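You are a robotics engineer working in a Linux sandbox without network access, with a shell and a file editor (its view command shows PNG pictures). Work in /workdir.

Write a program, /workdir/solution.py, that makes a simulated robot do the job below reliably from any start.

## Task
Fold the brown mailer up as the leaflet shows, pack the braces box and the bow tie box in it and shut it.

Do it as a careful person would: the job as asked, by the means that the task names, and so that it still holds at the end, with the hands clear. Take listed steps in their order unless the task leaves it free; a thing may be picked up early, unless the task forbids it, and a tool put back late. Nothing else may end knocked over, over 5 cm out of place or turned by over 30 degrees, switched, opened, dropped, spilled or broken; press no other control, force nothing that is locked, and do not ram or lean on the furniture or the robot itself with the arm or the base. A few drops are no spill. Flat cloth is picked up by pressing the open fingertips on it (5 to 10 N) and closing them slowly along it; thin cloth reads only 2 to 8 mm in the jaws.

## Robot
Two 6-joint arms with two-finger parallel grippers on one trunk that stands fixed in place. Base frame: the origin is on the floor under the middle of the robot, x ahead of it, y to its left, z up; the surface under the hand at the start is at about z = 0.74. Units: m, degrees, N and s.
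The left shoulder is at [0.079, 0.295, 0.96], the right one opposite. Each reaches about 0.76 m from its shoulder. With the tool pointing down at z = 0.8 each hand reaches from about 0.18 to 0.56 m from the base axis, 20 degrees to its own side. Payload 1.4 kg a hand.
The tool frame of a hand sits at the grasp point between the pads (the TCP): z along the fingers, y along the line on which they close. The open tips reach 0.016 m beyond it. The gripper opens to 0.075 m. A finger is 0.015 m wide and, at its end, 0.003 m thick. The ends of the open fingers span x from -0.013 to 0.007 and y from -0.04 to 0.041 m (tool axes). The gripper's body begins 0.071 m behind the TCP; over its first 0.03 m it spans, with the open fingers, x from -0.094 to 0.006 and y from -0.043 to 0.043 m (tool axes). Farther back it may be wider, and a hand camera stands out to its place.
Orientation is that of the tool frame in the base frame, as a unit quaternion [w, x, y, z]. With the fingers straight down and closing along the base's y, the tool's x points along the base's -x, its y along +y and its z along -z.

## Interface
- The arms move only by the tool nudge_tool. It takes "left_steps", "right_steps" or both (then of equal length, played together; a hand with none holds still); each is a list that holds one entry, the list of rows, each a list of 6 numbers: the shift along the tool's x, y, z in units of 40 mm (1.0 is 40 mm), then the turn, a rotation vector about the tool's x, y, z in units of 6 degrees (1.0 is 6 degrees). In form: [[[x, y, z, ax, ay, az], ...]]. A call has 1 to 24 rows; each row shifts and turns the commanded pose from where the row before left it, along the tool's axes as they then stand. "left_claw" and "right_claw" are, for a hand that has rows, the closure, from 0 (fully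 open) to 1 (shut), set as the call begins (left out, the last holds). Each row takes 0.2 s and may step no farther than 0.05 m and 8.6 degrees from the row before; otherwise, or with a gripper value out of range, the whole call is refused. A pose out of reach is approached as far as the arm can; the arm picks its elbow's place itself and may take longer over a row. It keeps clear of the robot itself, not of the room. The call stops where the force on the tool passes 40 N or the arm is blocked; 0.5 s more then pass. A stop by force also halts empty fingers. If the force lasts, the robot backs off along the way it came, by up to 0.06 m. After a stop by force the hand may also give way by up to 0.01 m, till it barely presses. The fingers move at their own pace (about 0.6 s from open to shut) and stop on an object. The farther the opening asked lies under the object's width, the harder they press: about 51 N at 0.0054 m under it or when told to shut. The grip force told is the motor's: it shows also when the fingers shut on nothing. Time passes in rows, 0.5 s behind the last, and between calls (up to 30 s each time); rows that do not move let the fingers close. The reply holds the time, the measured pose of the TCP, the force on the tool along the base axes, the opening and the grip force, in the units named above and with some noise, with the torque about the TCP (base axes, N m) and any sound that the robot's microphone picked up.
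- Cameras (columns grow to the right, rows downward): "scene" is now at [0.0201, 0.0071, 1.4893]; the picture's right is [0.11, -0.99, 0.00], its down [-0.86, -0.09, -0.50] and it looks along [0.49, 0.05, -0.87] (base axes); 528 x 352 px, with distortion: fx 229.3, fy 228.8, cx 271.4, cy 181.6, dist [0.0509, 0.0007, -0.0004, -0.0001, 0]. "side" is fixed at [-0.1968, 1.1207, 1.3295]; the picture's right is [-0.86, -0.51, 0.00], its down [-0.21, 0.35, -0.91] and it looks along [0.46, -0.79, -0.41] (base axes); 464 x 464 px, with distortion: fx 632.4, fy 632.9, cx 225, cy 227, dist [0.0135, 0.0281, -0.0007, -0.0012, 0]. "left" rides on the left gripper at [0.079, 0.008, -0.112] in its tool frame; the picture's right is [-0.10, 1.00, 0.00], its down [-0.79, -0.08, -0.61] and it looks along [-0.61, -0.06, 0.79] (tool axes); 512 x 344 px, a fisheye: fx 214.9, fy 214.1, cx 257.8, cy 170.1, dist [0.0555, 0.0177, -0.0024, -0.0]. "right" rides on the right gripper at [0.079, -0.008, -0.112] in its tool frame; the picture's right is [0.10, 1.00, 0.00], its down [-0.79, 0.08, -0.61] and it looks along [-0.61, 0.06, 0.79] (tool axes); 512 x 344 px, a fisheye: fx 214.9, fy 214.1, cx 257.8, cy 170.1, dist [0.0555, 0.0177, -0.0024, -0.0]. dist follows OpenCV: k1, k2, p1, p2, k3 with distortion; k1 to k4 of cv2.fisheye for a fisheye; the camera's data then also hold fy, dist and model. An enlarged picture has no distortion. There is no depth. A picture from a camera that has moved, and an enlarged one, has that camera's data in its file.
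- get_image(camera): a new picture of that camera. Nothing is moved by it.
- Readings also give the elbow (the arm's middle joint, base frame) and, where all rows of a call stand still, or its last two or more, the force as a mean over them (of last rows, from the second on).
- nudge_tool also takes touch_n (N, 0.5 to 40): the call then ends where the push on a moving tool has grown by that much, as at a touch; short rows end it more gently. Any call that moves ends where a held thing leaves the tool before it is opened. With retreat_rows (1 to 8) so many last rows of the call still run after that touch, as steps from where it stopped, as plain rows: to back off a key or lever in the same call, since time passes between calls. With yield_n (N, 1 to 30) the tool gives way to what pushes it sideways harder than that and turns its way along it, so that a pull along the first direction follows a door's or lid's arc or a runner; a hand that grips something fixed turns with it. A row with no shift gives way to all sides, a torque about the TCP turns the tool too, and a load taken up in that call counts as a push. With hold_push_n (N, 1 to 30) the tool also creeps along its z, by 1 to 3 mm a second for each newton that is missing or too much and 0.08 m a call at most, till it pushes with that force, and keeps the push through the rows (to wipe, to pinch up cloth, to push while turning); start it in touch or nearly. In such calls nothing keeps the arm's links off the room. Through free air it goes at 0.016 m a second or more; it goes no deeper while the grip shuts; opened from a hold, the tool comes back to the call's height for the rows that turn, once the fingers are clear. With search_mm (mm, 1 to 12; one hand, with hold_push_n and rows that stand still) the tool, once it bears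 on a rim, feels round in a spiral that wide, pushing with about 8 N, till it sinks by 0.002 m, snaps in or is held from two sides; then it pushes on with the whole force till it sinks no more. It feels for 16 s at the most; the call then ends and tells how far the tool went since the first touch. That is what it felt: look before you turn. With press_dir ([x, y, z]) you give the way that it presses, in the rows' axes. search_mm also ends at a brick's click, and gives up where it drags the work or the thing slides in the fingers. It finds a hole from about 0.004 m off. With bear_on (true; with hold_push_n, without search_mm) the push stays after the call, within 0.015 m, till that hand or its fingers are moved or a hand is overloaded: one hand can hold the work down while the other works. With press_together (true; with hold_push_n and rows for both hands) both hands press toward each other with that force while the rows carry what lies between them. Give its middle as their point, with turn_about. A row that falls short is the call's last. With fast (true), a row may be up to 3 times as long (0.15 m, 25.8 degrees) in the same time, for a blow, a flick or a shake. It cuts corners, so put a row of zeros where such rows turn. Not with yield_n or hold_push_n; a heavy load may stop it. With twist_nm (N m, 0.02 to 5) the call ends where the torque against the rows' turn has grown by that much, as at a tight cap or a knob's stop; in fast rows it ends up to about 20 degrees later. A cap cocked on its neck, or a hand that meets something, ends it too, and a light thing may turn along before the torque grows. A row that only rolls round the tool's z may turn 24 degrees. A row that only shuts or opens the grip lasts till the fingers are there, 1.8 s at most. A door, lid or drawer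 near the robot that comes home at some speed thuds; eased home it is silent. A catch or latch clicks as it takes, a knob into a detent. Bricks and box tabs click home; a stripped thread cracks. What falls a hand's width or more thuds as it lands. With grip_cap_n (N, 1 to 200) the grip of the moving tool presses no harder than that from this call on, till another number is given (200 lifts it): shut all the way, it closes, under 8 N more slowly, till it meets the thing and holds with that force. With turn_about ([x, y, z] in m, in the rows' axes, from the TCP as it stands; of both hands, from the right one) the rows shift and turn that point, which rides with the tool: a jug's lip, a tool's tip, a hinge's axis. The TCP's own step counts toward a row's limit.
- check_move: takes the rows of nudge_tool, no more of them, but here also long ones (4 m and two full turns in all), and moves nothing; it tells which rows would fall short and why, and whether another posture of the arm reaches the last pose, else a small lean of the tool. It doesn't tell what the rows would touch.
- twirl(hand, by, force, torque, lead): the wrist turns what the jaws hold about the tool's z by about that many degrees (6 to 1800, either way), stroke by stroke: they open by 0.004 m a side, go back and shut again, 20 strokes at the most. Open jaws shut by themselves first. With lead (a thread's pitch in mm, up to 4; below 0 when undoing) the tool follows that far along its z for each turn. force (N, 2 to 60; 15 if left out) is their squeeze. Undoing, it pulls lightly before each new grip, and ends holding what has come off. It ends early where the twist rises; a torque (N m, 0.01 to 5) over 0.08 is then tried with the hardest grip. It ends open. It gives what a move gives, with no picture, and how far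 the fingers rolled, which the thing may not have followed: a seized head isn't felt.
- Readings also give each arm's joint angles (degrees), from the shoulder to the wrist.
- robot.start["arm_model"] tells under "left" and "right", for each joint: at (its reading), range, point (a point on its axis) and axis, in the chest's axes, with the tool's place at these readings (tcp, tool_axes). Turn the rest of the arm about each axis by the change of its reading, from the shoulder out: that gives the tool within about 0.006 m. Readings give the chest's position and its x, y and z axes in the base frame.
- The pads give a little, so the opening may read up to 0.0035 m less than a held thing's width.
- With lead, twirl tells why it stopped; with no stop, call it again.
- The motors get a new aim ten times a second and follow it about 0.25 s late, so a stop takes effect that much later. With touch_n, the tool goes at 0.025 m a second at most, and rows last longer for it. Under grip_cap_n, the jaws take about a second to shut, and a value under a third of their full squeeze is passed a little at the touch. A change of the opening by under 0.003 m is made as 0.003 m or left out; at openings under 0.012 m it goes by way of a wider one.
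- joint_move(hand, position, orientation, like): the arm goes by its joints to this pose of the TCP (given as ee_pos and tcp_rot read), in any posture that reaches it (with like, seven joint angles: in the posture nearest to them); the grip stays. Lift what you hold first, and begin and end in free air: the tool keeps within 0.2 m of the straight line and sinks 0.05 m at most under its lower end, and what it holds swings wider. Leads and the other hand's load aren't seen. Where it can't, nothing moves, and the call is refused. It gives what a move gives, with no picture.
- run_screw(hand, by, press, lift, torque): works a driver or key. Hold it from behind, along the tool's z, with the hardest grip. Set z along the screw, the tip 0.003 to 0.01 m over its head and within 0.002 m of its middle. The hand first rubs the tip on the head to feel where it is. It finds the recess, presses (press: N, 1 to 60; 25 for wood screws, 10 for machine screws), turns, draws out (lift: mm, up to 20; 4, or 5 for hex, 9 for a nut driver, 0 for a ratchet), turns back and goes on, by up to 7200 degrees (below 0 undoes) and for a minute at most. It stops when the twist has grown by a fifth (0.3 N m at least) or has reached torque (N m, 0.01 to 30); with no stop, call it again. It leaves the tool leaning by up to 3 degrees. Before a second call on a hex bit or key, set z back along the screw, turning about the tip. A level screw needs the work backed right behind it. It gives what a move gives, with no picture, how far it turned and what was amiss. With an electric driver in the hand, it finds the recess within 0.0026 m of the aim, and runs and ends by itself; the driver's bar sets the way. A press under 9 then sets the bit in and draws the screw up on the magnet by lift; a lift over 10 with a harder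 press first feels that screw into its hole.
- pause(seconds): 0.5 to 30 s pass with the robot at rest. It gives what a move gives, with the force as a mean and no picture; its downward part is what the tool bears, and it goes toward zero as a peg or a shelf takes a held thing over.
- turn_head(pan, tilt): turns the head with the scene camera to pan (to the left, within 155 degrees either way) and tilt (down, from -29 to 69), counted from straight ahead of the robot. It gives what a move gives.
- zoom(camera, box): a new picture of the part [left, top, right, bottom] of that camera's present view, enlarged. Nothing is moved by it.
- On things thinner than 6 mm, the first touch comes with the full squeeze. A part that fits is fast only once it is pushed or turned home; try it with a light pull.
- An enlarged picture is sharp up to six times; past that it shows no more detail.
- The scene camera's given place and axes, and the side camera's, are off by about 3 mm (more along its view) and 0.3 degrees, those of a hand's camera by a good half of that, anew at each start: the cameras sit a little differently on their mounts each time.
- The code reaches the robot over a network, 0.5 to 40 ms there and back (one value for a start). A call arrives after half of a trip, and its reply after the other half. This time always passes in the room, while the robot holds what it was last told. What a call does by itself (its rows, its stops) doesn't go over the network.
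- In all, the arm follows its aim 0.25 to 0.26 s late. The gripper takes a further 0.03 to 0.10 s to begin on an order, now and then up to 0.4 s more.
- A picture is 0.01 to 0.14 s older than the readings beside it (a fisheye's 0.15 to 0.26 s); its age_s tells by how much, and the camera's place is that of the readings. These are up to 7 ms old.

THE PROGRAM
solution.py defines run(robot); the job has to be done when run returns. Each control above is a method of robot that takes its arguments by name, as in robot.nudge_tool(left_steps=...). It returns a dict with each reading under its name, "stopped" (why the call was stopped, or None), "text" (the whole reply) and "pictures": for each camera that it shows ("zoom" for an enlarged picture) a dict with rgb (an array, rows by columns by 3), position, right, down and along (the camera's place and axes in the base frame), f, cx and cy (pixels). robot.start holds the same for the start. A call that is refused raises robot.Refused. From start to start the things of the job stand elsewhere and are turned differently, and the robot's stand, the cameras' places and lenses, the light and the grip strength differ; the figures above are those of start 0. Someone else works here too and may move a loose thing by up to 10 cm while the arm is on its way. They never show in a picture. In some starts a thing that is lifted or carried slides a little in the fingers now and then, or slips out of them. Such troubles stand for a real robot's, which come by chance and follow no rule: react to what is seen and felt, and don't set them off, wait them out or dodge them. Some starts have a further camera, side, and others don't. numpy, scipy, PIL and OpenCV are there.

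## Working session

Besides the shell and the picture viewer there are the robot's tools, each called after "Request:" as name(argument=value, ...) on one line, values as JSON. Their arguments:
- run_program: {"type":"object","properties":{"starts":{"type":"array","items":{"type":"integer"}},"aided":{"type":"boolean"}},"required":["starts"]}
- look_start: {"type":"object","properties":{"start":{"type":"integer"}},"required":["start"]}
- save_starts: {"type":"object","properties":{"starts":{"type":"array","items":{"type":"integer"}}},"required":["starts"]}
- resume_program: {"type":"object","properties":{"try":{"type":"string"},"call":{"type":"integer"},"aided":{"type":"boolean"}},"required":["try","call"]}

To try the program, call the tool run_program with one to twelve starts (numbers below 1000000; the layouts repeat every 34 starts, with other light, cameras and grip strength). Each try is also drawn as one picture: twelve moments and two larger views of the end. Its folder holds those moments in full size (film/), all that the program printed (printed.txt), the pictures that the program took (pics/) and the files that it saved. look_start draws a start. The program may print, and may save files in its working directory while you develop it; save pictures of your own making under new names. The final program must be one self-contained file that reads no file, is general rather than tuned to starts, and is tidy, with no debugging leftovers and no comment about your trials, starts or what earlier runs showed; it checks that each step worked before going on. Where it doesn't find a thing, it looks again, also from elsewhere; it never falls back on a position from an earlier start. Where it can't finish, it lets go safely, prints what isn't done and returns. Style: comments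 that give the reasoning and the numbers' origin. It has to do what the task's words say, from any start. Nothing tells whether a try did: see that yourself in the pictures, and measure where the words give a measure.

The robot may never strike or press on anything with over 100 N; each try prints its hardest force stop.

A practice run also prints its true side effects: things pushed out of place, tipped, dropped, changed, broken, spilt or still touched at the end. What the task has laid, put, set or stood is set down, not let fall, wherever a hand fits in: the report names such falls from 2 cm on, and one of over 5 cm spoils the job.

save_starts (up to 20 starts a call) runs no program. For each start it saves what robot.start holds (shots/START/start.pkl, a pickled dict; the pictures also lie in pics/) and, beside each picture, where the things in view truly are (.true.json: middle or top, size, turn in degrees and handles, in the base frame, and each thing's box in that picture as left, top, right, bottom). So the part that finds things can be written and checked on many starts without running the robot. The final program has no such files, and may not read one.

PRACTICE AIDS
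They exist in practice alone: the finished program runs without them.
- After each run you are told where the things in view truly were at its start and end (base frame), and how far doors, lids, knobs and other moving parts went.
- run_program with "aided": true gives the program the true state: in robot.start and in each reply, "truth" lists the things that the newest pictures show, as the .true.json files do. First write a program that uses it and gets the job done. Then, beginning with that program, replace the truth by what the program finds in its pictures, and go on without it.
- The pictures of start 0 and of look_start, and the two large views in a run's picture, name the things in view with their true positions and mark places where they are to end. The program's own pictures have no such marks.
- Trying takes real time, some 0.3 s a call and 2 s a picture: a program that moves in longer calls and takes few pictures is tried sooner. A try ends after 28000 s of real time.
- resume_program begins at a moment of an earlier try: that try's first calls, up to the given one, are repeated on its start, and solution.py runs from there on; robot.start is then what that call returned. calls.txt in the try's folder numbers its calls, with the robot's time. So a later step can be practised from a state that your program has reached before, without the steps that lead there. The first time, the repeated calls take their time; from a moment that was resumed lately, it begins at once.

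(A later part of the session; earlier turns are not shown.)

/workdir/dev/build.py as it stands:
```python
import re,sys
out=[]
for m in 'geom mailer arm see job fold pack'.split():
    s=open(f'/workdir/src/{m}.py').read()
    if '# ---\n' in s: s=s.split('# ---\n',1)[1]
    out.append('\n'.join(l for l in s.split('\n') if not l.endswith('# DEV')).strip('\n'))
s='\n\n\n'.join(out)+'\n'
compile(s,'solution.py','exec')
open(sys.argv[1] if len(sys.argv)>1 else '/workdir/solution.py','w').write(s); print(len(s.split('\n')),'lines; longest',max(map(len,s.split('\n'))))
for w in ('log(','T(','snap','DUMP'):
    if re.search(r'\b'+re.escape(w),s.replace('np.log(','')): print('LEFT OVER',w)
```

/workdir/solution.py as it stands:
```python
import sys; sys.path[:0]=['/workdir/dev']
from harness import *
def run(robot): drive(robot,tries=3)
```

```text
truly, at the start (base frame, m): brown mailer middle [0.444, -0.098, 0.741], turned -143.0 degrees; braces box middle [0.353, -0.501, 0.749], turned -168.0 degrees; brown mailer inside top [0.446, -0.101, 0.743], turned -143.0 degrees; bow tie box middle [0.364, 0.126, 0.749], turned -154.0 degrees; brown mailer right front ear middle [0.301, -0.099, 0.741], turned to -0.0 degrees (shut 90.0, open 0.0); brown mailer front wall middle [0.392, -0.029, 0.741], turned to 0.0 degrees (shut 90.0, open 0.0); brown mailer right back ear middle [0.404, -0.236, 0.741], turned to 0.0 degrees (shut 90.0, open 0.0); brown mailer right inner wall middle [0.292, -0.213, 0.741], turned to 0.0 degrees (shut 90.0, open 0.0); brown mailer right wall top middle [0.318, -0.193, 0.741], turned to 0.0 degrees (shut 90.0, open 0.0); brown mailer right outer wall middle [0.345, -0.173, 0.741], turned to -0.0 degrees (shut 90.0, open 0.0); brown mailer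 right lid wing middle [0.465, -0.299, 0.741], turned to 0.0 degrees (shut 90.0, open 0.0); brown mailer left front ear middle [0.484, 0.04, 0.741], turned to -0.0 degrees (shut 90.0, open 0.0); brown mailer back wall middle [0.497, -0.168, 0.741], turned to -0.0 degrees (shut 90.0, open 0.0); brown mailer lid middle [0.548, -0.236, 0.741], turned to -0.0 degrees (shut 90.0, open 0.0); brown mailer left outer wall middle [0.543, -0.023, 0.741], turned to -0.0 degrees (shut 90.0, open 0.0); brown mailer tuck flap middle [0.597, -0.301, 0.741], turned to -0.0 degrees (shut 90.0, open 0.0)
truly, at the end (base frame, m): brown mailer middle [0.382, -0.003, 0.741], turned -91.0 degrees; braces box middle [0.383, -0.003, 0.752], turned -91.0 degrees; brown mailer inside top [0.386, -0.003, 0.743], turned -91.0 degrees; bow tie box middle [0.383, -0.003, 0.77], turned 89.0 degrees; brown mailer right wall top middle [0.381, -0.094, 0.803], turned to 89.6 degrees (shut 90.0, open 0.0); brown mailer left wall top middle [0.383, 0.087, 0.802], turned to 90.7 degrees (shut 90.0, open 0.0); brown mailer right front ear middle [0.349, -0.093, 0.771], turned to 89.5 degrees (shut 90.0, open 0.0); brown mailer right outer wall middle [0.38, -0.097, 0.772], turned to 89.5 degrees (shut 90.0, open 0.0); brown mailer left front ear middle [0.351, 0.087, 0.771], turned to 89.5 degrees (shut 90.0, open 0.0); brown mailer right inner wall middle [0.381, -0.09, 0.773], turned to 89.8 degrees (shut 90.0, open 0.0); brown mailer left outer wall middle [0.383, 0.09, 0.772], turned to 89.5 degrees (shut 90.0, open 0.0); brown mailer right lid wing middle [0.381, -0.084, 0.778], turned to 94.1 degrees (shut 90.0, open 0.0); brown mailer right back ear middle [0.411, -0.094, 0.77], turned to 89.5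 degrees (shut 90.0, open 0.0); brown mailer left inner wall middle [0.383, 0.083, 0.772], turned to 88.6 degrees (shut 90.0, open 0.0); brown mailer left lid wing middle [0.383, 0.077, 0.778], turned to 93.7 degrees (shut 90.0, open 0.0); brown mailer left back ear middle [0.414, 0.086, 0.77], turned to 89.5 degrees (shut 90.0, open 0.0)
truly, parts that move: brown mailer right front ear turns from 90 (shut) to 0 (open) degrees: -0 at the start, -26.9 to 148.7 on the way, 89.5 at the end; brown mailer front wall turns from 90 (shut) to 0 (open) degrees: 0 at the start, 0 to 146.2 on the way, 89.2 at the end; brown mailer right back ear turns from 90 (shut) to 0 (open) degrees: 0 at the start, -50.3 to 141.9 on the way, 89.5 at the end; brown mailer right inner wall turns from 90 (shut) to 0 (open) degrees: 0 at the start, -1.9 to 107.8 on the way, 89.8 at the end; brown mailer right wall top turns from 90 (shut) to 0 (open) degrees: 0 at the start, 0 to 99.2 on the way, 89.6 at the end; brown mailer right outer wall turns from 90 (shut) to 0 (open) degrees: -0 at the start, -0.2 to 90.4 on the way, 89.5 at the end; brown mailer right lid wing turns from 90 (shut) to 0 (open) degrees: 0 at the start, 0 to 159.9 on the way, 94.1 at the end; brown mailer left front ear turns from 90 (shut) to 0 (open) degrees: -0 at the start, -18.7 to 149 on the way, 89.5 at the end

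start 28: the program ran to its end; ended at 994 s after 649 calls; force stops 0; side effects: none; picture: runs/094_start28/film.png
truly, at the start (base frame, m): brown mailer middle [0.462, -0.128, 0.741], turned -37.0 degrees; braces box middle [0.458, -0.461, 0.749], turned -90.0 degrees; brown mailer inside top [0.464, -0.124, 0.743], turned -37.0 degrees; bow tie box middle [0.357, 0.131, 0.749], turned -82.0 degrees; brown mailer front wall middle [0.409, -0.197, 0.741], turned to 0.0 degrees (shut 90.0, open 0.0); brown mailer left front ear middle [0.319, -0.126, 0.741], turned to -0.0 degrees (shut 90.0, open 0.0); brown mailer right front ear middle [0.501, -0.265, 0.741], turned to -0.0 degrees (shut 90.0, open 0.0); brown mailer left outer wall middle [0.363, -0.052, 0.741], turned to -0.0 degrees (shut 90.0, open 0.0); brown mailer left wall top middle [0.336, -0.032, 0.741], turned to 0.0 degrees (shut 90.0, open 0.0); brown mailer right outer wall middle [0.56, -0.203, 0.741], turned to -0.0 degrees (shut 90.0, open 0.0); brown mailer left inner wall middle [0.31, -0.012, 0.741], turned to 0.0 degrees (shut 90.0, open 0.0); brown mailer right wall top middle [0.587, -0.223, 0.741], turned to 0.0 degrees (shut 90.0, open 0.0); brown mailer right inner wall middle [0.614, -0.243, 0.741], turned to 0.0 degrees (shut 90.0, open 0.0); brown mailer back wall middle [0.515, -0.058, 0.741], turned to -0.0 degrees (shut 90.0, open 0.0); brown mailer left back ear middle [0.422, 0.01, 0.741], turned to 0.0 degrees (shut 90.0, open 0.0); brown mailer left lid wing middle [0.484, 0.073, 0.741], turned to 0.0 degrees (shut 90.0, open 0.0)
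truly, at the end (base frame, m): brown mailer middle [0.372, -0.009, 0.741], turned -92.0 degrees; braces box middle [0.371, -0.013, 0.752], turned 88.0 degrees; brown mailer inside top [0.376, -0.009, 0.743], turned -92.0 degrees; bow tie box middle [0.372, -0.012, 0.77], turned -92.0 degrees; brown mailer right wall top middle [0.369, -0.099, 0.803], turned to 82.9 degrees (shut 90.0, open 0.0); brown mailer right front ear middle [0.337, -0.098, 0.771], turned to 89.5 degrees (shut 90.0, open 0.0); brown mailer right outer wall middle [0.369, -0.103, 0.772], turned to 89.6 degrees (shut 90.0, open 0.0); brown mailer left wall top middle [0.375, 0.081, 0.802], turned to 93.6 degrees (shut 90.0, open 0.0); brown mailer right inner wall middle [0.369, -0.096, 0.773], turned to 96.4 degrees (shut 90.0, open 0.0); brown mailer right lid wing middle [0.37, -0.09, 0.778], turned to 93.7 degrees (shut 90.0, open 0.0); brown mailer right back ear middle [0.4, -0.1, 0.77], turned to 89.5 degrees (shut 90.0, open 0.0); brown mailer left front ear middle [0.343, 0.082, 0.771], turned to 89.5 degrees (shut 90.0, open 0.0); brown mailer left outer wall middle [0.375, 0.084, 0.772], turned to 89.6 degrees (shut 90.0, open 0.0); brown mailer left inner wall middle [0.375, 0.077, 0.772], turned to 85.7 degrees (shut 90.0, open 0.0); brown mailer left lid wing middle [0.375, 0.071, 0.778], turned to 93.6 degrees (shut 90.0, open 0.0); brown mailer left back ear middle [0.406, 0.08, 0.77], turned to 89.5 degrees (shut 90.0, open 0.0)
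truly, parts that move: brown mailer front wall turns from 90 (shut) to 0 (open) degrees: 0 at the start, 0 to 146.8 on the way, 89.2 at the end; brown mailer left front ear turns from 90 (shut) to 0 (open) degrees: -0 at the start, -20.6 to 148.2 on the way, 89.5 at the end; brown mailer right front ear turns from 90 (shut) to 0 (open) degrees: -0 at the start, -27.9 to 149.2 on the way, 89.5 at the end; brown mailer left outer wall turns from 90 (shut) to 0 (open) degrees: -0 at the start, -0 to 90.4 on the way, 89.6 at the end; brown mailer left wall top turns from 90 (shut) to 0 (open) degrees: 0 at the start, -0.1 to 99.5 on the way, 93.6 at the end; brown mailer right outer wall turns from 90 (shut) to 0 (open) degrees: -0 at the start, -0.4 to 90.4 on the way, 89.6 at the end; brown mailer left inner wall turns from 90 (shut) to 0 (open) degrees: 0 at the start, 0 to 109.5 on the way, 85.7 at the end; brown mailer right wall top turns from 90 (shut) to 0 (open) degrees: 0 at the start, -0.1 to 98.2 on the way, 82.9 at the end
```

```bash
cd /workdir; W=130 dev/S 094 'TROUBLE|  end|down False'
```

```text
[10] ear_right_back call 462 t 706 STOPPED side_right it did not hold in 3 tries [] 
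  TROUBLE the left hand cannot reach there ['keep_clear:371', 'park:355', 'pick:278', 'draw_nearer:311', 'slide:200', 'move:176']
  TROUBLE the right hand cannot reach there ['bring:126', 'pinch_side:59', 'scoop_side:44', 'approach:172', 'go:180', 'move:176']
[18] close call 631 t 972  
  end [375,1,0 y-90 t0] B=91 lid=91 tuck=88 rw=93 lw=94 F=89
[21] close call 623 t 961  
  end [379,0,0 y-91 t0] B=91 lid=91 tuck=88 rw=93 lw=93 F=89
[22] close call 595 t 941  
  end [384,-2,0 y-91 t0] B=91 lid=91 tuck=88 rw=92 lw=93 F=89
[23] close call 689 t 1024  
  down False right 15.9 [320.   24.8  22.1] [388,8,0 y-90 t0]  [0.417, -0.344, 0.749] 0
  end [374,3,0 y-91 t0] B=91 lid=91 tuck=88 rw=93 lw=94 F=89
[24] close call 673 t 1016  
  TROUBLE stopped in row 8 (left hand): the force on the tool passed its limit at 40 N (the readings are from after the stop); the
  end [383,-5,0 y-92 t0] B=91 lid=91 tuck=88 rw=92 lw=94 F=89
[25] close call 629 t 978  
  down False left 0.0 [-2.2  0.2 92.3] [375,16,0 y-90 t0]  [0.37, 0.429, 0.749] 0
  end [364,12,0 y-92 t0] B=91 lid=91 tuck=88 rw=93 lw=94 F=89
[26] close call 649 t 998  
  end [380,-4,0 y-93 t0] B=91 lid=91 tuck=88 rw=94 lw=93 F=89
[27] close call 627 t 978  
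  end [382,-3,0 y-91 t0] B=91 lid=91 tuck=88 rw=94 lw=94 F=89
[28] close call 649 t 994  
  end [372,-9,0 y-92 t0] B=91 lid=91 tuck=88 rw=94 lw=94 F=89
```

```bash
cd /workdir; python3 dev/build.py; wc -l solution.py; grep -n 'log(\|DUMP\|DEV' solution.py | head; sed -n '/== calibrate/,/== park2/p' runs/094_start10/log.txt | cut -c1-200; grep -n -B6 -A12 'TROUBLE the left' runs/094_start10/log.txt | cut -c1-200;  sed -n '/== ear_right_back/,$p' runs/094_start10/log.txt | cut -c1-220
```

```text
1529 lines; longest 141
1528 solution.py
395:        yellow = np.log(self.green_red) / 4 - np.log(blue_green)
488:        card, blue = cam.looks_like["mailer"], np.log(cam.blue_red / cam.green_red)
491:        light = np.log(cam.rgb.astype(np.float32).sum(2) + 24)
== calibrate call 62 t 48
  locate braces box 0.92 [ 488. -392.  740.]
== park1 call 63 t 48
  locate bow tie box 0.68 [664. 312. 740.]
  locate bow tie box 0.67 [560. 348. 740.]
  near by bow tie box 0.62 [-2.9  3.2  0. ] 6
  gap 53.699999999999996
  locate bow tie box 0.66 [480. 364. 740.]
== park2 call 83 t 75
178-   ~~ 531 nudge_tool [-17. -65.  40.] -2.0 achieve:119/fold_side:277/lock_side:272/let_go_wall:291/withdraw:176
179-   ~~ 532 joint_move [ -89. -292.  170.] -2.0 achieve:119/fold_side:277/lock_side:272/let_go_wall:291/withdraw:177/rest:26
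180-  track [ 236.6 -154.9  -98.8] [258,-361,210 y-97 t52]  ro=95/88 rt=0/52 ri=90/96
181-   ~~ 534 get_image [-3. -7.  0.] -1.0 achieve:116/keep_clear:369/find_goods:100/locate:88/glances:73/scene:37
182-  locate braces box 0.38 [812. 312. 740.]
183-  locate braces box 0.38 [812. 312. 740.]
184:  TROUBLE the left hand cannot reach there ['keep_clear:371', 'park:355', 'pick:278', 'draw_nearer:311', 'slide:200', 'move:176']
185-  track [ 375.7 -430.4  -89.3] [255,-368,210 y-98 t52]  ro=66/88 rt=0/52 ri=90/96
186-  locate braces box 0.38 [812. 312. 740.]
187-  locate bow tie box 0.66 [484. 364. 740.]
188-   ~~ 542 nudge_tool [ -60.  -53. -198.] 1.0 achieve:118/bring:126/pinch_side:59/scoop_side:44/approach:170
189-   >> 542  ['heard: thud']
190-  TROUBLE the right hand cannot reach there ['bring:126', 'pinch_side:59', 'scoop_side:44', 'approach:172', 'go:180', 'move:176']
191-  track [ 242.7 -370.8  -90.3] [195,-421,10 y-97 t54]  ro=65/50 rt=0/39 ri=90/70
192-STOPPED side_right it did not hold in 3 tries []
== ear_right_back call 462 t 706
  locate braces box 0.92 [ 488. -392.  740.]
  locate bow tie box 0.66 [480. 364. 740.]
  hold [33.8 22.  -3.5] [-3.6  2.9 26.4]
  pinched 2.1 [360,8,0 y-92 t0] ro=7 rt=31 ri=-2 lo=1 lt=-0 li=0
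  raised [362,6,1 y-91 t0] ro=73 rt=23 ri=-2 rfe=86 rbe=84 F=84 B=74
  let go [362,6,0 y-91 t0] ro=37 rt=29 ri=1 rfe=86 rbe=80 F=84 B=74
  rolled [363,6,0 y-91 t0] ro=89 rt=38 ri=111 rfe=89 rbe=89 F=83 B=74
   ~~ 495 nudge_tool [ 4.  0. -1.] -1.0 achieve:119/fold_side:277/lock_side:263
  pressed 4 17.8 [82.8 38.4 27.2] [-4.7  0.9 13.1] ro=89.6 rt=51.4 ri=113.7 [374,10,0 y-93 t0] F=83 B=79 0
  pressed 10 16.6 [84.2 37.3 23.3] [2.7 0.1 9.9] ro=89.6 rt=54.0 ri=114.0 [374,10,0 y-93 t0] F=83 B=80 0
  pressed 16 14.5 [86.1 33.4 18.1] [ 4.4  0.5 10.1] ro=89.8 rt=56.4 ri=115.2 [374,10,0 y-93 t0] F=83 B=80 0
  pressed 22 11.8 [88.6 31.6 15.4] [ 4.7 -0.6 24.3] ro=90.2 rt=55.5 ri=119.4 [374,10,1 y-93 t0] F=83 B=80 0
  pressed 14 10.0 [87.  32.5 17.5] [ 4.9 -2.3 15.2] ro=90.4 rt=57.2 ri=120.6 [374,10,1 y-93 t0] F=83 B=81 0
   ~~ 500 nudge_tool [-5.  3.  0.] 2.0 achieve:119/fold_side:277/lock_side:263
  pressed 14 13.9 [83.7 30.9 16.8] [ 3.   0.3 13.8] ro=89.9 rt=59.9 ri=113.9 [369,13,1 y-91 t0] F=83 B=81 0
   ~~ 501 nudge_tool [-5. -8.  1.] -2.0 achieve:119/fold_side:277/lock_side:265
   ~~ 502 nudge_tool [-4. -1. -1.] 1.0 achieve:119/fold_side:277/lock_side:258
  pressed 4 9.2 [90.8 27.1 16.5] [-8.6 -5.5 23.3] ro=90.4 rt=64.6 ri=115.2 [362,5,0 y-91 t0] F=83 B=82 0
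  pressed 10 9.0 [91.3 26.8 16. ] [-4.1 -1.7 23. ] ro=90.3 rt=65.4 ri=114.4 [362,6,0 y-91 t0] F=83 B=82 0
  pressed 16 9.0 [92.5 23.9 13.1] [-0.9 -1.6 26.6] ro=90.3 rt=66.4 ri=113.5 [362,6,0 y-91 t0] F=83 B=82 0
  pressed 22 9.2 [96.1 21.9  9.6] [-0.8 -1.9 27.2] ro=90.3 rt=68.3 ri=111.6 [362,6,1 y-91 t0] F=83 B=82 0
  pressed 14 9.0 [91.5 25.9 14.6] [-4.1 -2.7 27.1] ro=90.2 rt=69.6 ri=110.4 [362,6,1 y-91 t0] F=83 B=82 0
  pressed 14 14.1 [90.3 26.4 14.5] [-5.7 -1.5 25.8] ro=90.0 rt=69.6 ri=108.8 [362,6,1 y-91 t0] F=83 B=82 0
   ~~ 510 nudge_tool [-1. -4.  1.] -1.0 achieve:119/fold_side:277/lock_side:265
  pressed 4 8.9 [89.8 27.2 16.6] [-5.4 -2.2 22.5] ro=90.3 rt=65.4 ri=114.4 [363,6,1 y-92 t0] F=83 B=82 0
  pressed 10 8.9 [90.4 26.8 15.7] [-6.6 -3.9 26.3] ro=90.4 rt=66.5 ri=113.4 [363,6,0 y-92 t0] F=83 B=82 0
  pressed 16 8.9 [93.3 24.1 11.7] [-1.8 -1.7 25.8] ro=90.3 rt=67.4 ri=112.5 [363,6,1 y-91 t0] F=83 B=82 0
  pressed 22 8.9 [94.7 21.8  9.1] [-4.4 -3.1 31.1] ro=90.3 rt=68.0 ri=112.0 [363,6,0 y-91 t0] F=83 B=82 0
  pressed 14 8.9 [90.7 25.3 13.5] [-1.7 -2.2 27.5] ro=90.3 rt=68.7 ri=111.2 [362,7,1 y-91 t0] F=83 B=82 0
  pressed 14 13.9 [89.7 26.2 13.6] [-3.8 -1.6 26.5] ro=90.3 rt=75.7 ri=103.5 [362,7,2 y-91 t1] F=83 B=83 0
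   ~~ 519 nudge_tool [-4. -3. -1.] 1.0 achieve:119/fold_side:277/lock_side:265
   ~~ 522 nudge_tool [ 5.  2. -1.] 0.0 achieve:119/fold_side:277/lock_side:263
  pressed 4 8.9 [89.4 30.3 20.4] [-6.5 -1.3 15.5] ro=90.0 rt=72.5 ri=107.7 [366,7,0 y-92 t0] F=83 B=83 0
  pressed 10 8.9 [90.5 30.3 19.8] [-6.7 -1.6 22.4] ro=90.0 rt=72.5 ri=107.7 [366,7,1 y-92 t0] F=83 B=83 0
  pressed 16 8.9 [92.  29.5 17.9] [-8.1 -2.2 24.4] ro=90.1 rt=72.7 ri=107.5 [367,7,0 y-92 t0] F=83 B=83 0
  pressed 22 8.9 [94.7 28.  14.3] [-5.4 -1.3 23.8] ro=90.0 rt=72.9 ri=107.2 [367,7,1 y-92 t0] F=83 B=83 0
  pressed 14 8.9 [91.8 30.6 18.1] [-8.1 -2.2 24.1] ro=90.0 rt=73.1 ri=107.1 [367,7,1 y-92 t0] F=83 B=83 0
  pressed 14 13.9 [90.1 28.6 15.6] [-2.9 -1.4 22. ] ro=89.9 rt=69.9 ri=108.6 [367,7,0 y-92 t0] F=83 B=83 0
   ~~ 528 nudge_tool [-2. -5.  2.] -1.0 achieve:119/fold_side:277/lock_side:265
   ~~ 530 nudge_tool [-1. -6. -2.] 0.0 achieve:119/fold_side:277/lock_side:272/let_go_wall:290
   ~~ 531 nudge_tool [-17. -65.  40.] -2.0 achieve:119/fold_side:277/lock_side:272/let_go_wall:291/withdraw:176
   ~~ 532 joint_move [ -89. -292.  170.] -2.0 achieve:119/fold_side:277/lock_side:272/let_go_wall:291/withdraw:177/rest:26
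  track [ 236.6 -154.9  -98.8] [258,-361,210 y-97 t52]  ro=95/88 rt=0/52 ri=90/96
   ~~ 534 get_image [-3. -7.  0.] -1.0 achieve:116/keep_clear:369/find_goods:100/locate:88/glances:73/scene:37
  locate braces box 0.38 [812. 312. 740.]
  locate braces box 0.38 [812. 312. 740.]
  TROUBLE the left hand cannot reach there ['keep_clear:371', 'park:355', 'pick:278', 'draw_nearer:311', 'slide:200', 'move:176']
  track [ 375.7 -430.4  -89.3] [255,-368,210 y-98 t52]  ro=66/88 rt=0/52 ri=90/96
  locate braces box 0.38 [812. 312. 740.]
  locate bow tie box 0.66 [484. 364. 740.]
   ~~ 542 nudge_tool [ -60.  -53. -198.] 1.0 achieve:118/bring:126/pinch_side:59/scoop_side:44/approach:170
   >> 542  ['heard: thud']
  TROUBLE the right hand cannot reach there ['bring:126', 'pinch_side:59', 'scoop_side:44', 'approach:172', 'go:180', 'move:176']
  track [ 242.7 -370.8  -90.3] [195,-421,10 y-97 t54]  ro=65/50 rt=0/39 ri=90/70
STOPPED side_right it did not hold in 3 tries []
```

Request:
run_program(starts=[29,30,31,32])

```text
start 29: the program ran to its end; ended at 983 s after 637 calls; force stops 0; side effects: none; picture: runs/095_start29/film.png
truly, at the start (base frame, m): brown mailer middle [0.49, -0.205, 0.741], turned 38.0 degrees; braces box middle [0.405, -0.464, 0.749], turned -39.0 degrees; brown mailer inside top [0.488, -0.202, 0.743], turned 38.0 degrees; bow tie box middle [0.497, 0.14, 0.749], turned -120.0 degrees; brown mailer left inner wall middle [0.34, -0.323, 0.741], turned to 0.0 degrees (shut 90.0, open 0.0); brown mailer left wall top middle [0.366, -0.303, 0.741], turned to 0.0 degrees (shut 90.0, open 0.0); brown mailer left front ear middle [0.452, -0.344, 0.741], turned to -0.0 degrees (shut 90.0, open 0.0); brown mailer left outer wall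 middle [0.393, -0.282, 0.741], turned to -0.0 degrees (shut 90.0, open 0.0); brown mailer tuck flap middle [0.334, -0.005, 0.741], turned to -0.0 degrees (shut 90.0, open 0.0)
truly, at the end (base frame, m): brown mailer middle [0.375, 0.0, 0.741], turned -91.0 degrees; braces box middle [0.373, -0.003, 0.752], turned 89.0 degrees; brown mailer inside top [0.379, 0.0, 0.743], turned -91.0 degrees; bow tie box middle [0.374, 0.002, 0.77], turned 89.0 degrees; brown mailer left wall top middle [0.376, 0.09, 0.802], turned to 93.9 degrees (shut 90.0, open 0.0); brown mailer right wall top middle [0.373, -0.09, 0.803], turned to 81.4 degrees (shut 90.0, open 0.0); brown mailer left front ear middle [0.344, 0.091, 0.771], turned to 89.5 degrees (shut 90.0, open 0.0); brown mailer left outer wall middle [0.376, 0.093, 0.772], turned to 89.6 degrees (shut 90.0, open 0.0); brown mailer right front ear middle [0.341, -0.09, 0.771], turned to 89.5 degrees (shut 90.0, open 0.0); brown mailer right outer wall middle [0.373, -0.094, 0.772], turned to 89.6 degrees (shut 90.0, open 0.0); brown mailer left inner wall middle [0.376, 0.086, 0.772], turned to 85.5 degrees (shut 90.0, open 0.0); brown mailer right inner wall middle [0.373, -0.087, 0.774], turned to 97.8 degrees (shut 90.0, open 0.0); brown mailer left lid wing middle [0.377, 0.081, 0.778], turned to 93.1 degrees (shut 90.0, open 0.0); brown mailer right lid wing middle [0.374, -0.081, 0.778], turned to 94.0 degrees (shut 90.0, open 0.0); brown mailer left back ear middle [0.407, 0.089, 0.77], turned to 89.5 degrees (shut 90.0, open 0.0); brown mailer right back ear middle [0.404, -0.091, 0.77], turned to 89.5 degrees (shut 90.0, open 0.0)
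truly, parts that move: brown mailer left inner wall turns from 90 (shut) to 0 (open) degrees: 0 at the start, 0 to 109.6 on the way, 85.5 at the end; brown mailer left wall top turns from 90 (shut) to 0 (open) degrees: 0 at the start, 0 to 99.5 on the way, 93.9 at the end; brown mailer left front ear turns from 90 (shut) to 0 (open) degrees: -0 at the start, -19.9 to 147 on the way, 89.5 at the end; brown mailer left outer wall turns from 90 (shut) to 0 (open) degrees: -0 at the start, -0 to 90.4 on the way, 89.6 at the end; brown mailer tuck flap turns from 90 (shut) to 0 (open) degrees: -0 at the start, -0 to 144.5 on the way, 88.4 at the end; brown mailer left back ear turns from 90 (shut) to 0 (open) degrees: 0 at the start, -48.5 to 143.2 on the way, 89.5 at the end; brown mailer front wall turns from 90 (shut) to 0 (open) degrees: 0 at the start, 0 to 146.6 on the way, 89.2 at the end; brown mailer left lid wing turns from 90 (shut) to 0 (open) degrees: 0 at the start, 0 to 157.5 on the way, 93.1 at the end
The mailer is folded, packed and shut.

start 30: the program ran to its end; ended at 935 s after 606 calls; force stops 1, the hardest at 40 N; side effects: none; picture: runs/095_start30/film.png
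truly, at the start (base frame, m): brown mailer middle [0.419, 0.064, 0.741], turned -123.0 degrees; braces box middle [0.486, -0.277, 0.749], turned 100.0 degrees; brown mailer inside top [0.422, 0.062, 0.743], turned -123.0 degrees; bow tie box middle [0.347, 0.428, 0.749], turned -67.0 degrees; brown mailer left front ear middle [0.408, 0.207, 0.741], turned to -0.0 degrees (shut 90.0, open 0.0); brown mailer front wall middle [0.346, 0.111, 0.741], turned to 0.0 degrees (shut 90.0, open 0.0); brown mailer right inner wall middle [0.315, -0.097, 0.741], turned to 0.0 degrees (shut 90.0, open 0.0); brown mailer right wall top middle [0.333, -0.069, 0.741], turned to 0.0 degrees (shut 90.0, open 0.0); brown mailer right front ear middle [0.284, 0.014, 0.741], turned to -0.0 degrees (shut 90.0, open 0.0); brown mailer right outer wall middle [0.352, -0.04, 0.741], turned to -0.0 degrees (shut 90.0, open 0.0); brown mailer left outer wall middle [0.486, 0.169, 0.741], turned to -0.0 degrees (shut 90.0, open 0.0); brown mailer left wall top middle [0.504, 0.197, 0.741], turned to 0.0 degrees (shut 90.0, open 0.0); brown mailer left inner wall middle [0.522, 0.225, 0.741], turned to 0.0 degrees (shut 90.0, open 0.0); brown mailer right back ear middle [0.429, -0.079, 0.741], turned to 0.0 degrees (shut 90.0, open 0.0); brown mailer left back ear middle [0.553, 0.115, 0.741], turned to 0.0 degrees (shut 90.0, open 0.0); brown mailer back wall middle [0.492, 0.017, 0.741], turned to -0.0 degrees (shut 90.0, open 0.0)
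truly, at the end (base frame, m): brown mailer middle [0.378, -0.003, 0.741], turned -92.0 degrees; braces box middle [0.375, -0.004, 0.752], turned 88.0 degrees; brown mailer inside top [0.382, -0.003, 0.743], turned -92.0 degrees; bow tie box middle [0.378, -0.001, 0.77], turned -92.0 degrees; brown mailer right wall top middle [0.374, -0.093, 0.803], turned to 82.8 degrees (shut 90.0, open 0.0); brown mailer left wall top middle [0.381, 0.087, 0.803], turned to 88.1 degrees (shut 90.0, open 0.0); brown mailer right outer wall middle [0.374, -0.096, 0.772], turned to 89.6 degrees (shut 90.0, open 0.0); brown mailer right front ear middle [0.343, -0.092, 0.771], turned to 89.5 degrees (shut 90.0, open 0.0); brown mailer right inner wall middle [0.374, -0.089, 0.773], turned to 96.5 degrees (shut 90.0, open 0.0); brown mailer left front ear middle [0.349, 0.089, 0.771], turned to 89.5 degrees (shut 90.0, open 0.0); brown mailer right lid wing middle [0.375, -0.083, 0.778], turned to 93.7 degrees (shut 90.0, open 0.0); brown mailer left outer wall middle [0.381, 0.091, 0.772], turned to 89.5 degrees (shut 90.0, open 0.0); brown mailer right back ear middle [0.405, -0.094, 0.77], turned to 89.5 degrees (shut 90.0, open 0.0); brown mailer left inner wall middle [0.381, 0.084, 0.773], turned to 91.3 degrees (shut 90.0, open 0.0); brown mailer left lid wing middle [0.382, 0.078, 0.778], turned to 93.4 degrees (shut 90.0, open 0.0); brown mailer left back ear middle [0.412, 0.086, 0.77], turned to 89.5 degrees (shut 90.0, open 0.0)
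truly, parts that move: brown mailer left front ear turns from 90 (shut) to 0 (open) degrees: -0 at the start, -6.6 to 149.3 on the way, 89.5 at the end; brown mailer front wall turns from 90 (shut) to 0 (open) degrees: 0 at the start, 0 to 141.6 on the way, 89.3 at the end; brown mailer right inner wall turns from 90 (shut) to 0 (open) degrees: 0 at the start, -2.1 to 109.4 on the way, 96.5 at the end; brown mailer right wall top turns from 90 (shut) to 0 (open) degrees: 0 at the start, -0.1 to 98.5 on the way, 82.8 at the end; brown mailer right front ear turns from 90 (shut) to 0 (open) degrees: -0 at the start, -14.1 to 151.4 on the way, 89.5 at the end; brown mailer right outer wall turns from 90 (shut) to 0 (open) degrees: -0 at the start, -0.2 to 90.4 on the way, 89.6 at the end; brown mailer left outer wall turns from 90 (shut) to 0 (open) degrees: -0 at the start, -0 to 90.4 on the way, 89.5 at the end; brown mailer left wall top turns from 90 (shut) to 0 (open) degrees: 0 at the start, -0.2 to 98.5 on the way, 88.1 at the end
The mailer is folded, packed and shut.

start 31: the program ran to its end; ended at 974 s after 637 calls; force stops 0; side effects: none; picture: runs/095_start31/film.png
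truly, at the start (base frame, m): brown mailer middle [0.484, -0.001, 0.741], turned 48.0 degrees; braces box middle [0.537, -0.365, 0.749], turned 27.0 degrees; brown mailer inside top [0.481, 0.001, 0.743], turned 48.0 degrees; bow tie box middle [0.558, 0.281, 0.749], turned 30.0 degrees; brown mailer tuck flap middle [0.295, 0.169, 0.741], turned to -0.0 degrees (shut 90.0, open 0.0); brown mailer right lid wing middle [0.425, 0.192, 0.741], turned to 0.0 degrees (shut 90.0, open 0.0); brown mailer lid middle [0.356, 0.114, 0.741], turned to -0.0 degrees (shut 90.0, open 0.0); brown mailer left inner wall middle [0.356, -0.143, 0.741], turned to 0.0 degrees (shut 90.0, open 0.0)
truly, at the end (base frame, m): brown mailer middle [0.389, 0.002, 0.741], turned -92.0 degrees; braces box middle [0.389, 0.002, 0.752], turned 89.0 degrees; brown mailer inside top [0.393, 0.002, 0.743], turned -92.0 degrees; bow tie box middle [0.389, 0.005, 0.77], turned -92.0 degrees; brown mailer left wall top middle [0.392, 0.093, 0.803], turned to 90.3 degrees (shut 90.0, open 0.0); brown mailer right wall top middle [0.386, -0.088, 0.803], turned to 83.3 degrees (shut 90.0, open 0.0); brown mailer left front ear middle [0.36, 0.094, 0.771], turned to 89.5 degrees (shut 90.0, open 0.0); brown mailer left outer wall middle [0.392, 0.096, 0.772], turned to 89.5 degrees (shut 90.0, open 0.0); brown mailer right front ear middle [0.354, -0.087, 0.771], turned to 89.5 degrees (shut 90.0, open 0.0); brown mailer right outer wall middle [0.386, -0.091, 0.772], turned to 89.6 degrees (shut 90.0, open 0.0); brown mailer left inner wall middle [0.392, 0.089, 0.772], turned to 89.1 degrees (shut 90.0, open 0.0); brown mailer right inner wall middle [0.386, -0.084, 0.773], turned to 96.0 degrees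 (shut 90.0, open 0.0); brown mailer left lid wing middle [0.393, 0.084, 0.778], turned to 91.9 degrees (shut 90.0, open 0.0); brown mailer right lid wing middle [0.387, -0.079, 0.778], turned to 92.1 degrees (shut 90.0, open 0.0); brown mailer right back ear middle [0.417, -0.089, 0.77], turned to 89.5 degrees (shut 90.0, open 0.0); brown mailer left back ear middle [0.423, 0.091, 0.77], turned to 89.5 degrees (shut 90.0, open 0.0)
truly, parts that move: brown mailer tuck flap turns from 90 (shut) to 0 (open) degrees: -0 at the start, -0 to 143.3 on the way, 88.4 at the end; brown mailer right lid wing turns from 90 (shut) to 0 (open) degrees: 0 at the start, -1.2 to 156.1 on the way, 92.1 at the end; brown mailer lid turns from 90 (shut) to 0 (open) degrees: -0 at the start, -74.4 to 91.2 on the way, 91.2 at the end; brown mailer left inner wall turns from 90 (shut) to 0 (open) degrees: 0 at the start, 0 to 109.5 on the way, 89.1 at the end; brown mailer right back ear turns from 90 (shut) to 0 (open) degrees: 0 at the start, -54.5 to 142.5 on the way, 89.5 at the end; brown mailer left wall top turns from 90 (shut) to 0 (open) degrees: 0 at the start, -0.1 to 99.5 on the way, 90.3 at the end; brown mailer left front ear turns from 90 (shut) to 0 (open) degrees: -0 at the start, -11.5 to 146.7 on the way, 89.5 at the end; brown mailer left outer wall turns from 90 (shut) to 0 (open) degrees: -0 at the start, -0 to 90.4 on the way, 89.5 at the end
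The mailer is folded, packed and shut.

start 32: the program ran to its end; ended at 957 s after 616 calls; force stops 0; side effects: none; picture: runs/095_start32/film.png
truly, at the start (base frame, m): brown mailer middle [0.472, 0.026, 0.741], turned -132.0 degrees; braces box middle [0.518, -0.405, 0.749], turned 131.0 degrees; brown mailer inside top [0.475, 0.024, 0.743], turned -132.0 degrees; bow tie box middle [0.622, 0.286, 0.749], turned -94.0 degrees; brown mailer right inner wall middle [0.344, -0.116, 0.741], turned to 0.0 degrees (shut 90.0, open 0.0); brown mailer right wall top middle [0.366, -0.091, 0.741], turned to 0.0 degrees (shut 90.0, open 0.0); brown mailer right outer wall middle [0.389, -0.066, 0.741], turned to -0.0 degrees (shut 90.0, open 0.0); brown mailer right back ear middle [0.459, -0.116, 0.741], turned to 0.0 degrees (shut 90.0, open 0.0); brown mailer right front ear middle [0.331, -0.002, 0.741], turned to -0.0 degrees (shut 90.0, open 0.0); brown mailer right lid wing middle [0.531, -0.167, 0.741], turned to 0.0 degrees (shut 90.0, open 0.0); brown mailer back wall middle [0.537, -0.032, 0.741], turned to -0.0 degrees (shut 90.0, open 0.0); brown mailer front wall middle [0.407, 0.084, 0.741], turned to 0.0 degrees (shut 90.0, open 0.0); brown mailer lid middle [0.6, -0.089, 0.741], turned to -0.0 degrees (shut 90.0, open 0.0); brown mailer tuck flap middle [0.661, -0.144, 0.741], turned to -0.0 degrees (shut 90.0, open 0.0); brown mailer left back ear middle [0.612, 0.054, 0.741], turned to 0.0 degrees (shut 90.0, open 0.0); brown mailer left outer wall middle [0.555, 0.118, 0.741], turned to -0.0 degrees (shut 90.0, open 0.0)
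truly, at the end (base frame, m): brown mailer middle [0.371, 0.006, 0.741], turned -93.0 degrees; braces box middle [0.371, 0.003, 0.752], turned -93.0 degrees; brown mailer inside top [0.375, 0.005, 0.743], turned -93.0 degrees; bow tie box middle [0.371, 0.011, 0.77], turned 87.0 degrees; brown mailer left wall top middle [0.375, 0.096, 0.803], turned to 86.1 degrees (shut 90.0, open 0.0); brown mailer left front ear middle [0.343, 0.097, 0.771], turned to 89.5 degrees (shut 90.0, open 0.0); brown mailer left outer wall middle [0.375, 0.099, 0.772], turned to 89.6 degrees (shut 90.0, open 0.0); brown mailer right wall top middle [0.367, -0.085, 0.803], turned to 82.1 degrees (shut 90.0, open 0.0); brown mailer left inner wall middle [0.374, 0.092, 0.773], turned to 93.2 degrees (shut 90.0, open 0.0); brown mailer left lid wing middle [0.375, 0.086, 0.778], turned to 93.4 degrees (shut 90.0, open 0.0); brown mailer left back ear middle [0.405, 0.094, 0.77], turned to 89.5 degrees (shut 90.0, open 0.0); brown mailer right front ear middle [0.335, -0.083, 0.771], turned to 89.5 degrees (shut 90.0, open 0.0); brown mailer right outer wall middle [0.366, -0.088, 0.772], turned to 89.6 degrees (shut 90.0, open 0.0); brown mailer right inner wall middle [0.367, -0.081, 0.773], turned to 97.2 degrees (shut 90.0, open 0.0); brown mailer right lid wing middle [0.368, -0.075, 0.778], turned to 93.5 degrees (shut 90.0, open 0.0); brown mailer right back ear middle [0.397, -0.086, 0.77], turned to 89.5 degrees (shut 90.0, open 0.0)
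truly, parts that move: brown mailer right inner wall turns from 90 (shut) to 0 (open) degrees: 0 at the start, -2.1 to 110.3 on the way, 97.2 at the end; brown mailer right wall top turns from 90 (shut) to 0 (open) degrees: 0 at the start, 0 to 98.2 on the way, 82.1 at the end; brown mailer right outer wall turns from 90 (shut) to 0 (open) degrees: -0 at the start, -0.2 to 90.4 on the way, 89.6 at the end; brown mailer right back ear turns from 90 (shut) to 0 (open) degrees: 0 at the start, -50.8 to 141.1 on the way, 89.5 at the end; brown mailer right front ear turns from 90 (shut) to 0 (open) degrees: -0 at the start, -25.9 to 147.7 on the way, 89.5 at the end; brown mailer right lid wing turns from 90 (shut) to 0 (open) degrees: 0 at the start, 0 to 159 on the way, 93.5 at the end; brown mailer back wall turns from 90 (shut) to 0 (open) degrees: -0 at the start, -0.2 to 153.8 on the way, 91.2 at the end; brown mailer front wall turns from 90 (shut) to 0 (open) degrees: 0 at the start, 0 to 145.8 on the way, 89.2 at the end
The mailer is folded, packed and shut.
```

```bash
cd /workdir; cp solution.py baseline_095.py; sed -n '/== start_back/,/== ear_right_back/p' runs/094_start10/log.txt | grep -v locate | cut -c1-200
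```

```text
== start_back call 252 t 296
   ~~ 259 nudge_tool [ 1.  5. 18.] -1.0 bend:129/achieve:118/bring:126/pinch_side:63
   ~~ 260 nudge_tool [-12.  -5. -13.] 5.0 bend:129/achieve:118/bring:126/pinch_side:64
  pinched 2.1 [348,9,5 y-87 t3] ro=2 rt=30 ri=1 lo=1 lt=0 li=0
   ~~ 261 nudge_tool [ -3. -12.  -2.] 0.0 bend:129/achieve:118/bring:127/shift:113
  track [361.8   0.2 -86.1] [345,-3,0 y-87 t0]  
  hold [147.4  -4.9   0.6] [-0.5  1.7 26.7]
  bent [66.  11.5 22.4] [ 1.9 -1.6 16.8] [344,-3,0 y-87 t0] B=154 lid=2 lw=1 rw=0 rbe=-51 ro=-0
  track [359.6   0.5 -85.9] [344,-3,1 y-87 t0]  B=94/92 lid=-0/1 lbe=-25/-26 rbe=-27/-27
== back call 283 t 361
   ~~ 289 nudge_tool [1. 7. 0.] 1.0 bend:129/achieve:118/bring:126/pinch_side:63
  pinched 2.1 [344,5,2 y-86 t1] ro=2 rt=30 ri=1 lo=0 lt=0 li=0
   ~~ 291 nudge_tool [80. -2. -1.] -5.0 bend:129/achieve:118/bring:127/shift:113
  track [440.5   7.5 -89.6] [424,4,0 y-90 t0]  
  hold [15.9 16.8 -7.5] [-3.6 -1.7 26.5]
  bent [ 65.4 -25.7  19.9] [-11.5   7.7  27. ] [429,4,0 y-93 t0] F=141 lfe=-6 rfe=-13
  track [445.8   7.7 -92.1] [430,4,0 y-93 t0]  F=82/84 lfe=-1/-0 rfe=-2/-1
== front call 312 t 422
  hold [27.5 24.4 -6.9] [-2.2 -0.3 27.3]
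  bent [430,4,0 y-93 t0] lfe=150 F=75 B=90
  track [446.8   7.8 -91.9] [431,4,0 y-93 t0]  lfe=88/89 F=73/75
== ear_left_front call 328 t 457
  hold [25.8 22.5 -8.2] [-1.2 -0.1 25.7]
  bent [431,4,0 y-93 t0] rfe=146 F=73 B=90
  pushed [431,4,0 y-93 t0] F=92 B=90
  track [447.5   7.9 -92. ] [431,4,0 y-93 t0]  rfe=87/86 F=82/84
== ear_right_front call 350 t 501
   ~~ 357 nudge_tool [1. 5. 1.] 0.0 bend:129/achieve:118/bring:126/pinch_side:63
  pinched 2.1 [432,11,1 y-93 t0] ro=2 rt=31 ri=2 lo=0 lt=0 li=0
   ~~ 359 nudge_tool [-73.  -7.   0.] 2.0 bend:129/achieve:118/bring:127/shift:113
  track [375.5   6.7 -90.2] [359,4,0 y-91 t0]  
  hold [27.6 25.8 -5.5] [-4.4 -0.6 27.4]
  bent [360,4,0 y-91 t0] lbe=142 F=84 B=79
  track [375.1   7.4 -90.2] [360,4,0 y-91 t0]  lbe=84/84 B=79/79
== ear_left_back call 380 t 551
  hold [25.4 24.3 -4.8] [ 0.  -0.5 26.3]
  bent [360,5,0 y-91 t0] rbe=113 F=84 B=38
  pushed [360,5,0 y-91 t0] F=84 B=92
  track [375.7   8.1 -90.4] [361,5,0 y-91 t0]  rbe=63/62 B=76/76
  hold [27.2 24.3 -6.3] [-1.  -1.4 26.7]
   ~~ 410 nudge_tool [-2. 18.  0.] -7.0 bend:129/achieve:119/turn_ear:201/fold_ear:177
   >> 410 stopped in row 23 (left hand): the force on the tool passed its limit  []
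  bent [359,23,0 y-98 t0] rbe=122 F=84 B=59
  pushed [359,23,0 y-98 t0] F=84 B=84
  track [372.1  25.1 -97.4] [357,22,0 y-98 t0]  rbe=73/72 B=76/76
   ~~ 432 nudge_tool [2. 6. 1.] 0.0 bend:129/achieve:118/bring:126/pinch_side:63
  pinched 2.1 [359,29,2 y-98 t1] ro=2 rt=30 ri=2 lo=0 lt=0 li=0
   ~~ 434 nudge_tool [ -1. -23.  -1.] 8.0 bend:129/achieve:118/bring:127/shift:113
  track [374.6   8.6 -89.5] [358,6,1 y-90 t0]  
  hold [26.8 23.7 -6.3] [-1.5 -0.9 26.6]
   >> 447 stopped in row 15 (left hand): the force on the tool passed its limit  []
  bent [360,7,0 y-92 t0] rbe=135 F=84 B=63
  pushed [360,7,0 y-92 t0] F=84 B=92
  track [374.3  10.7 -91.4] [359,8,0 y-92 t0]  rbe=80/80 B=76/76
== ear_right_back call 462 t 706
```

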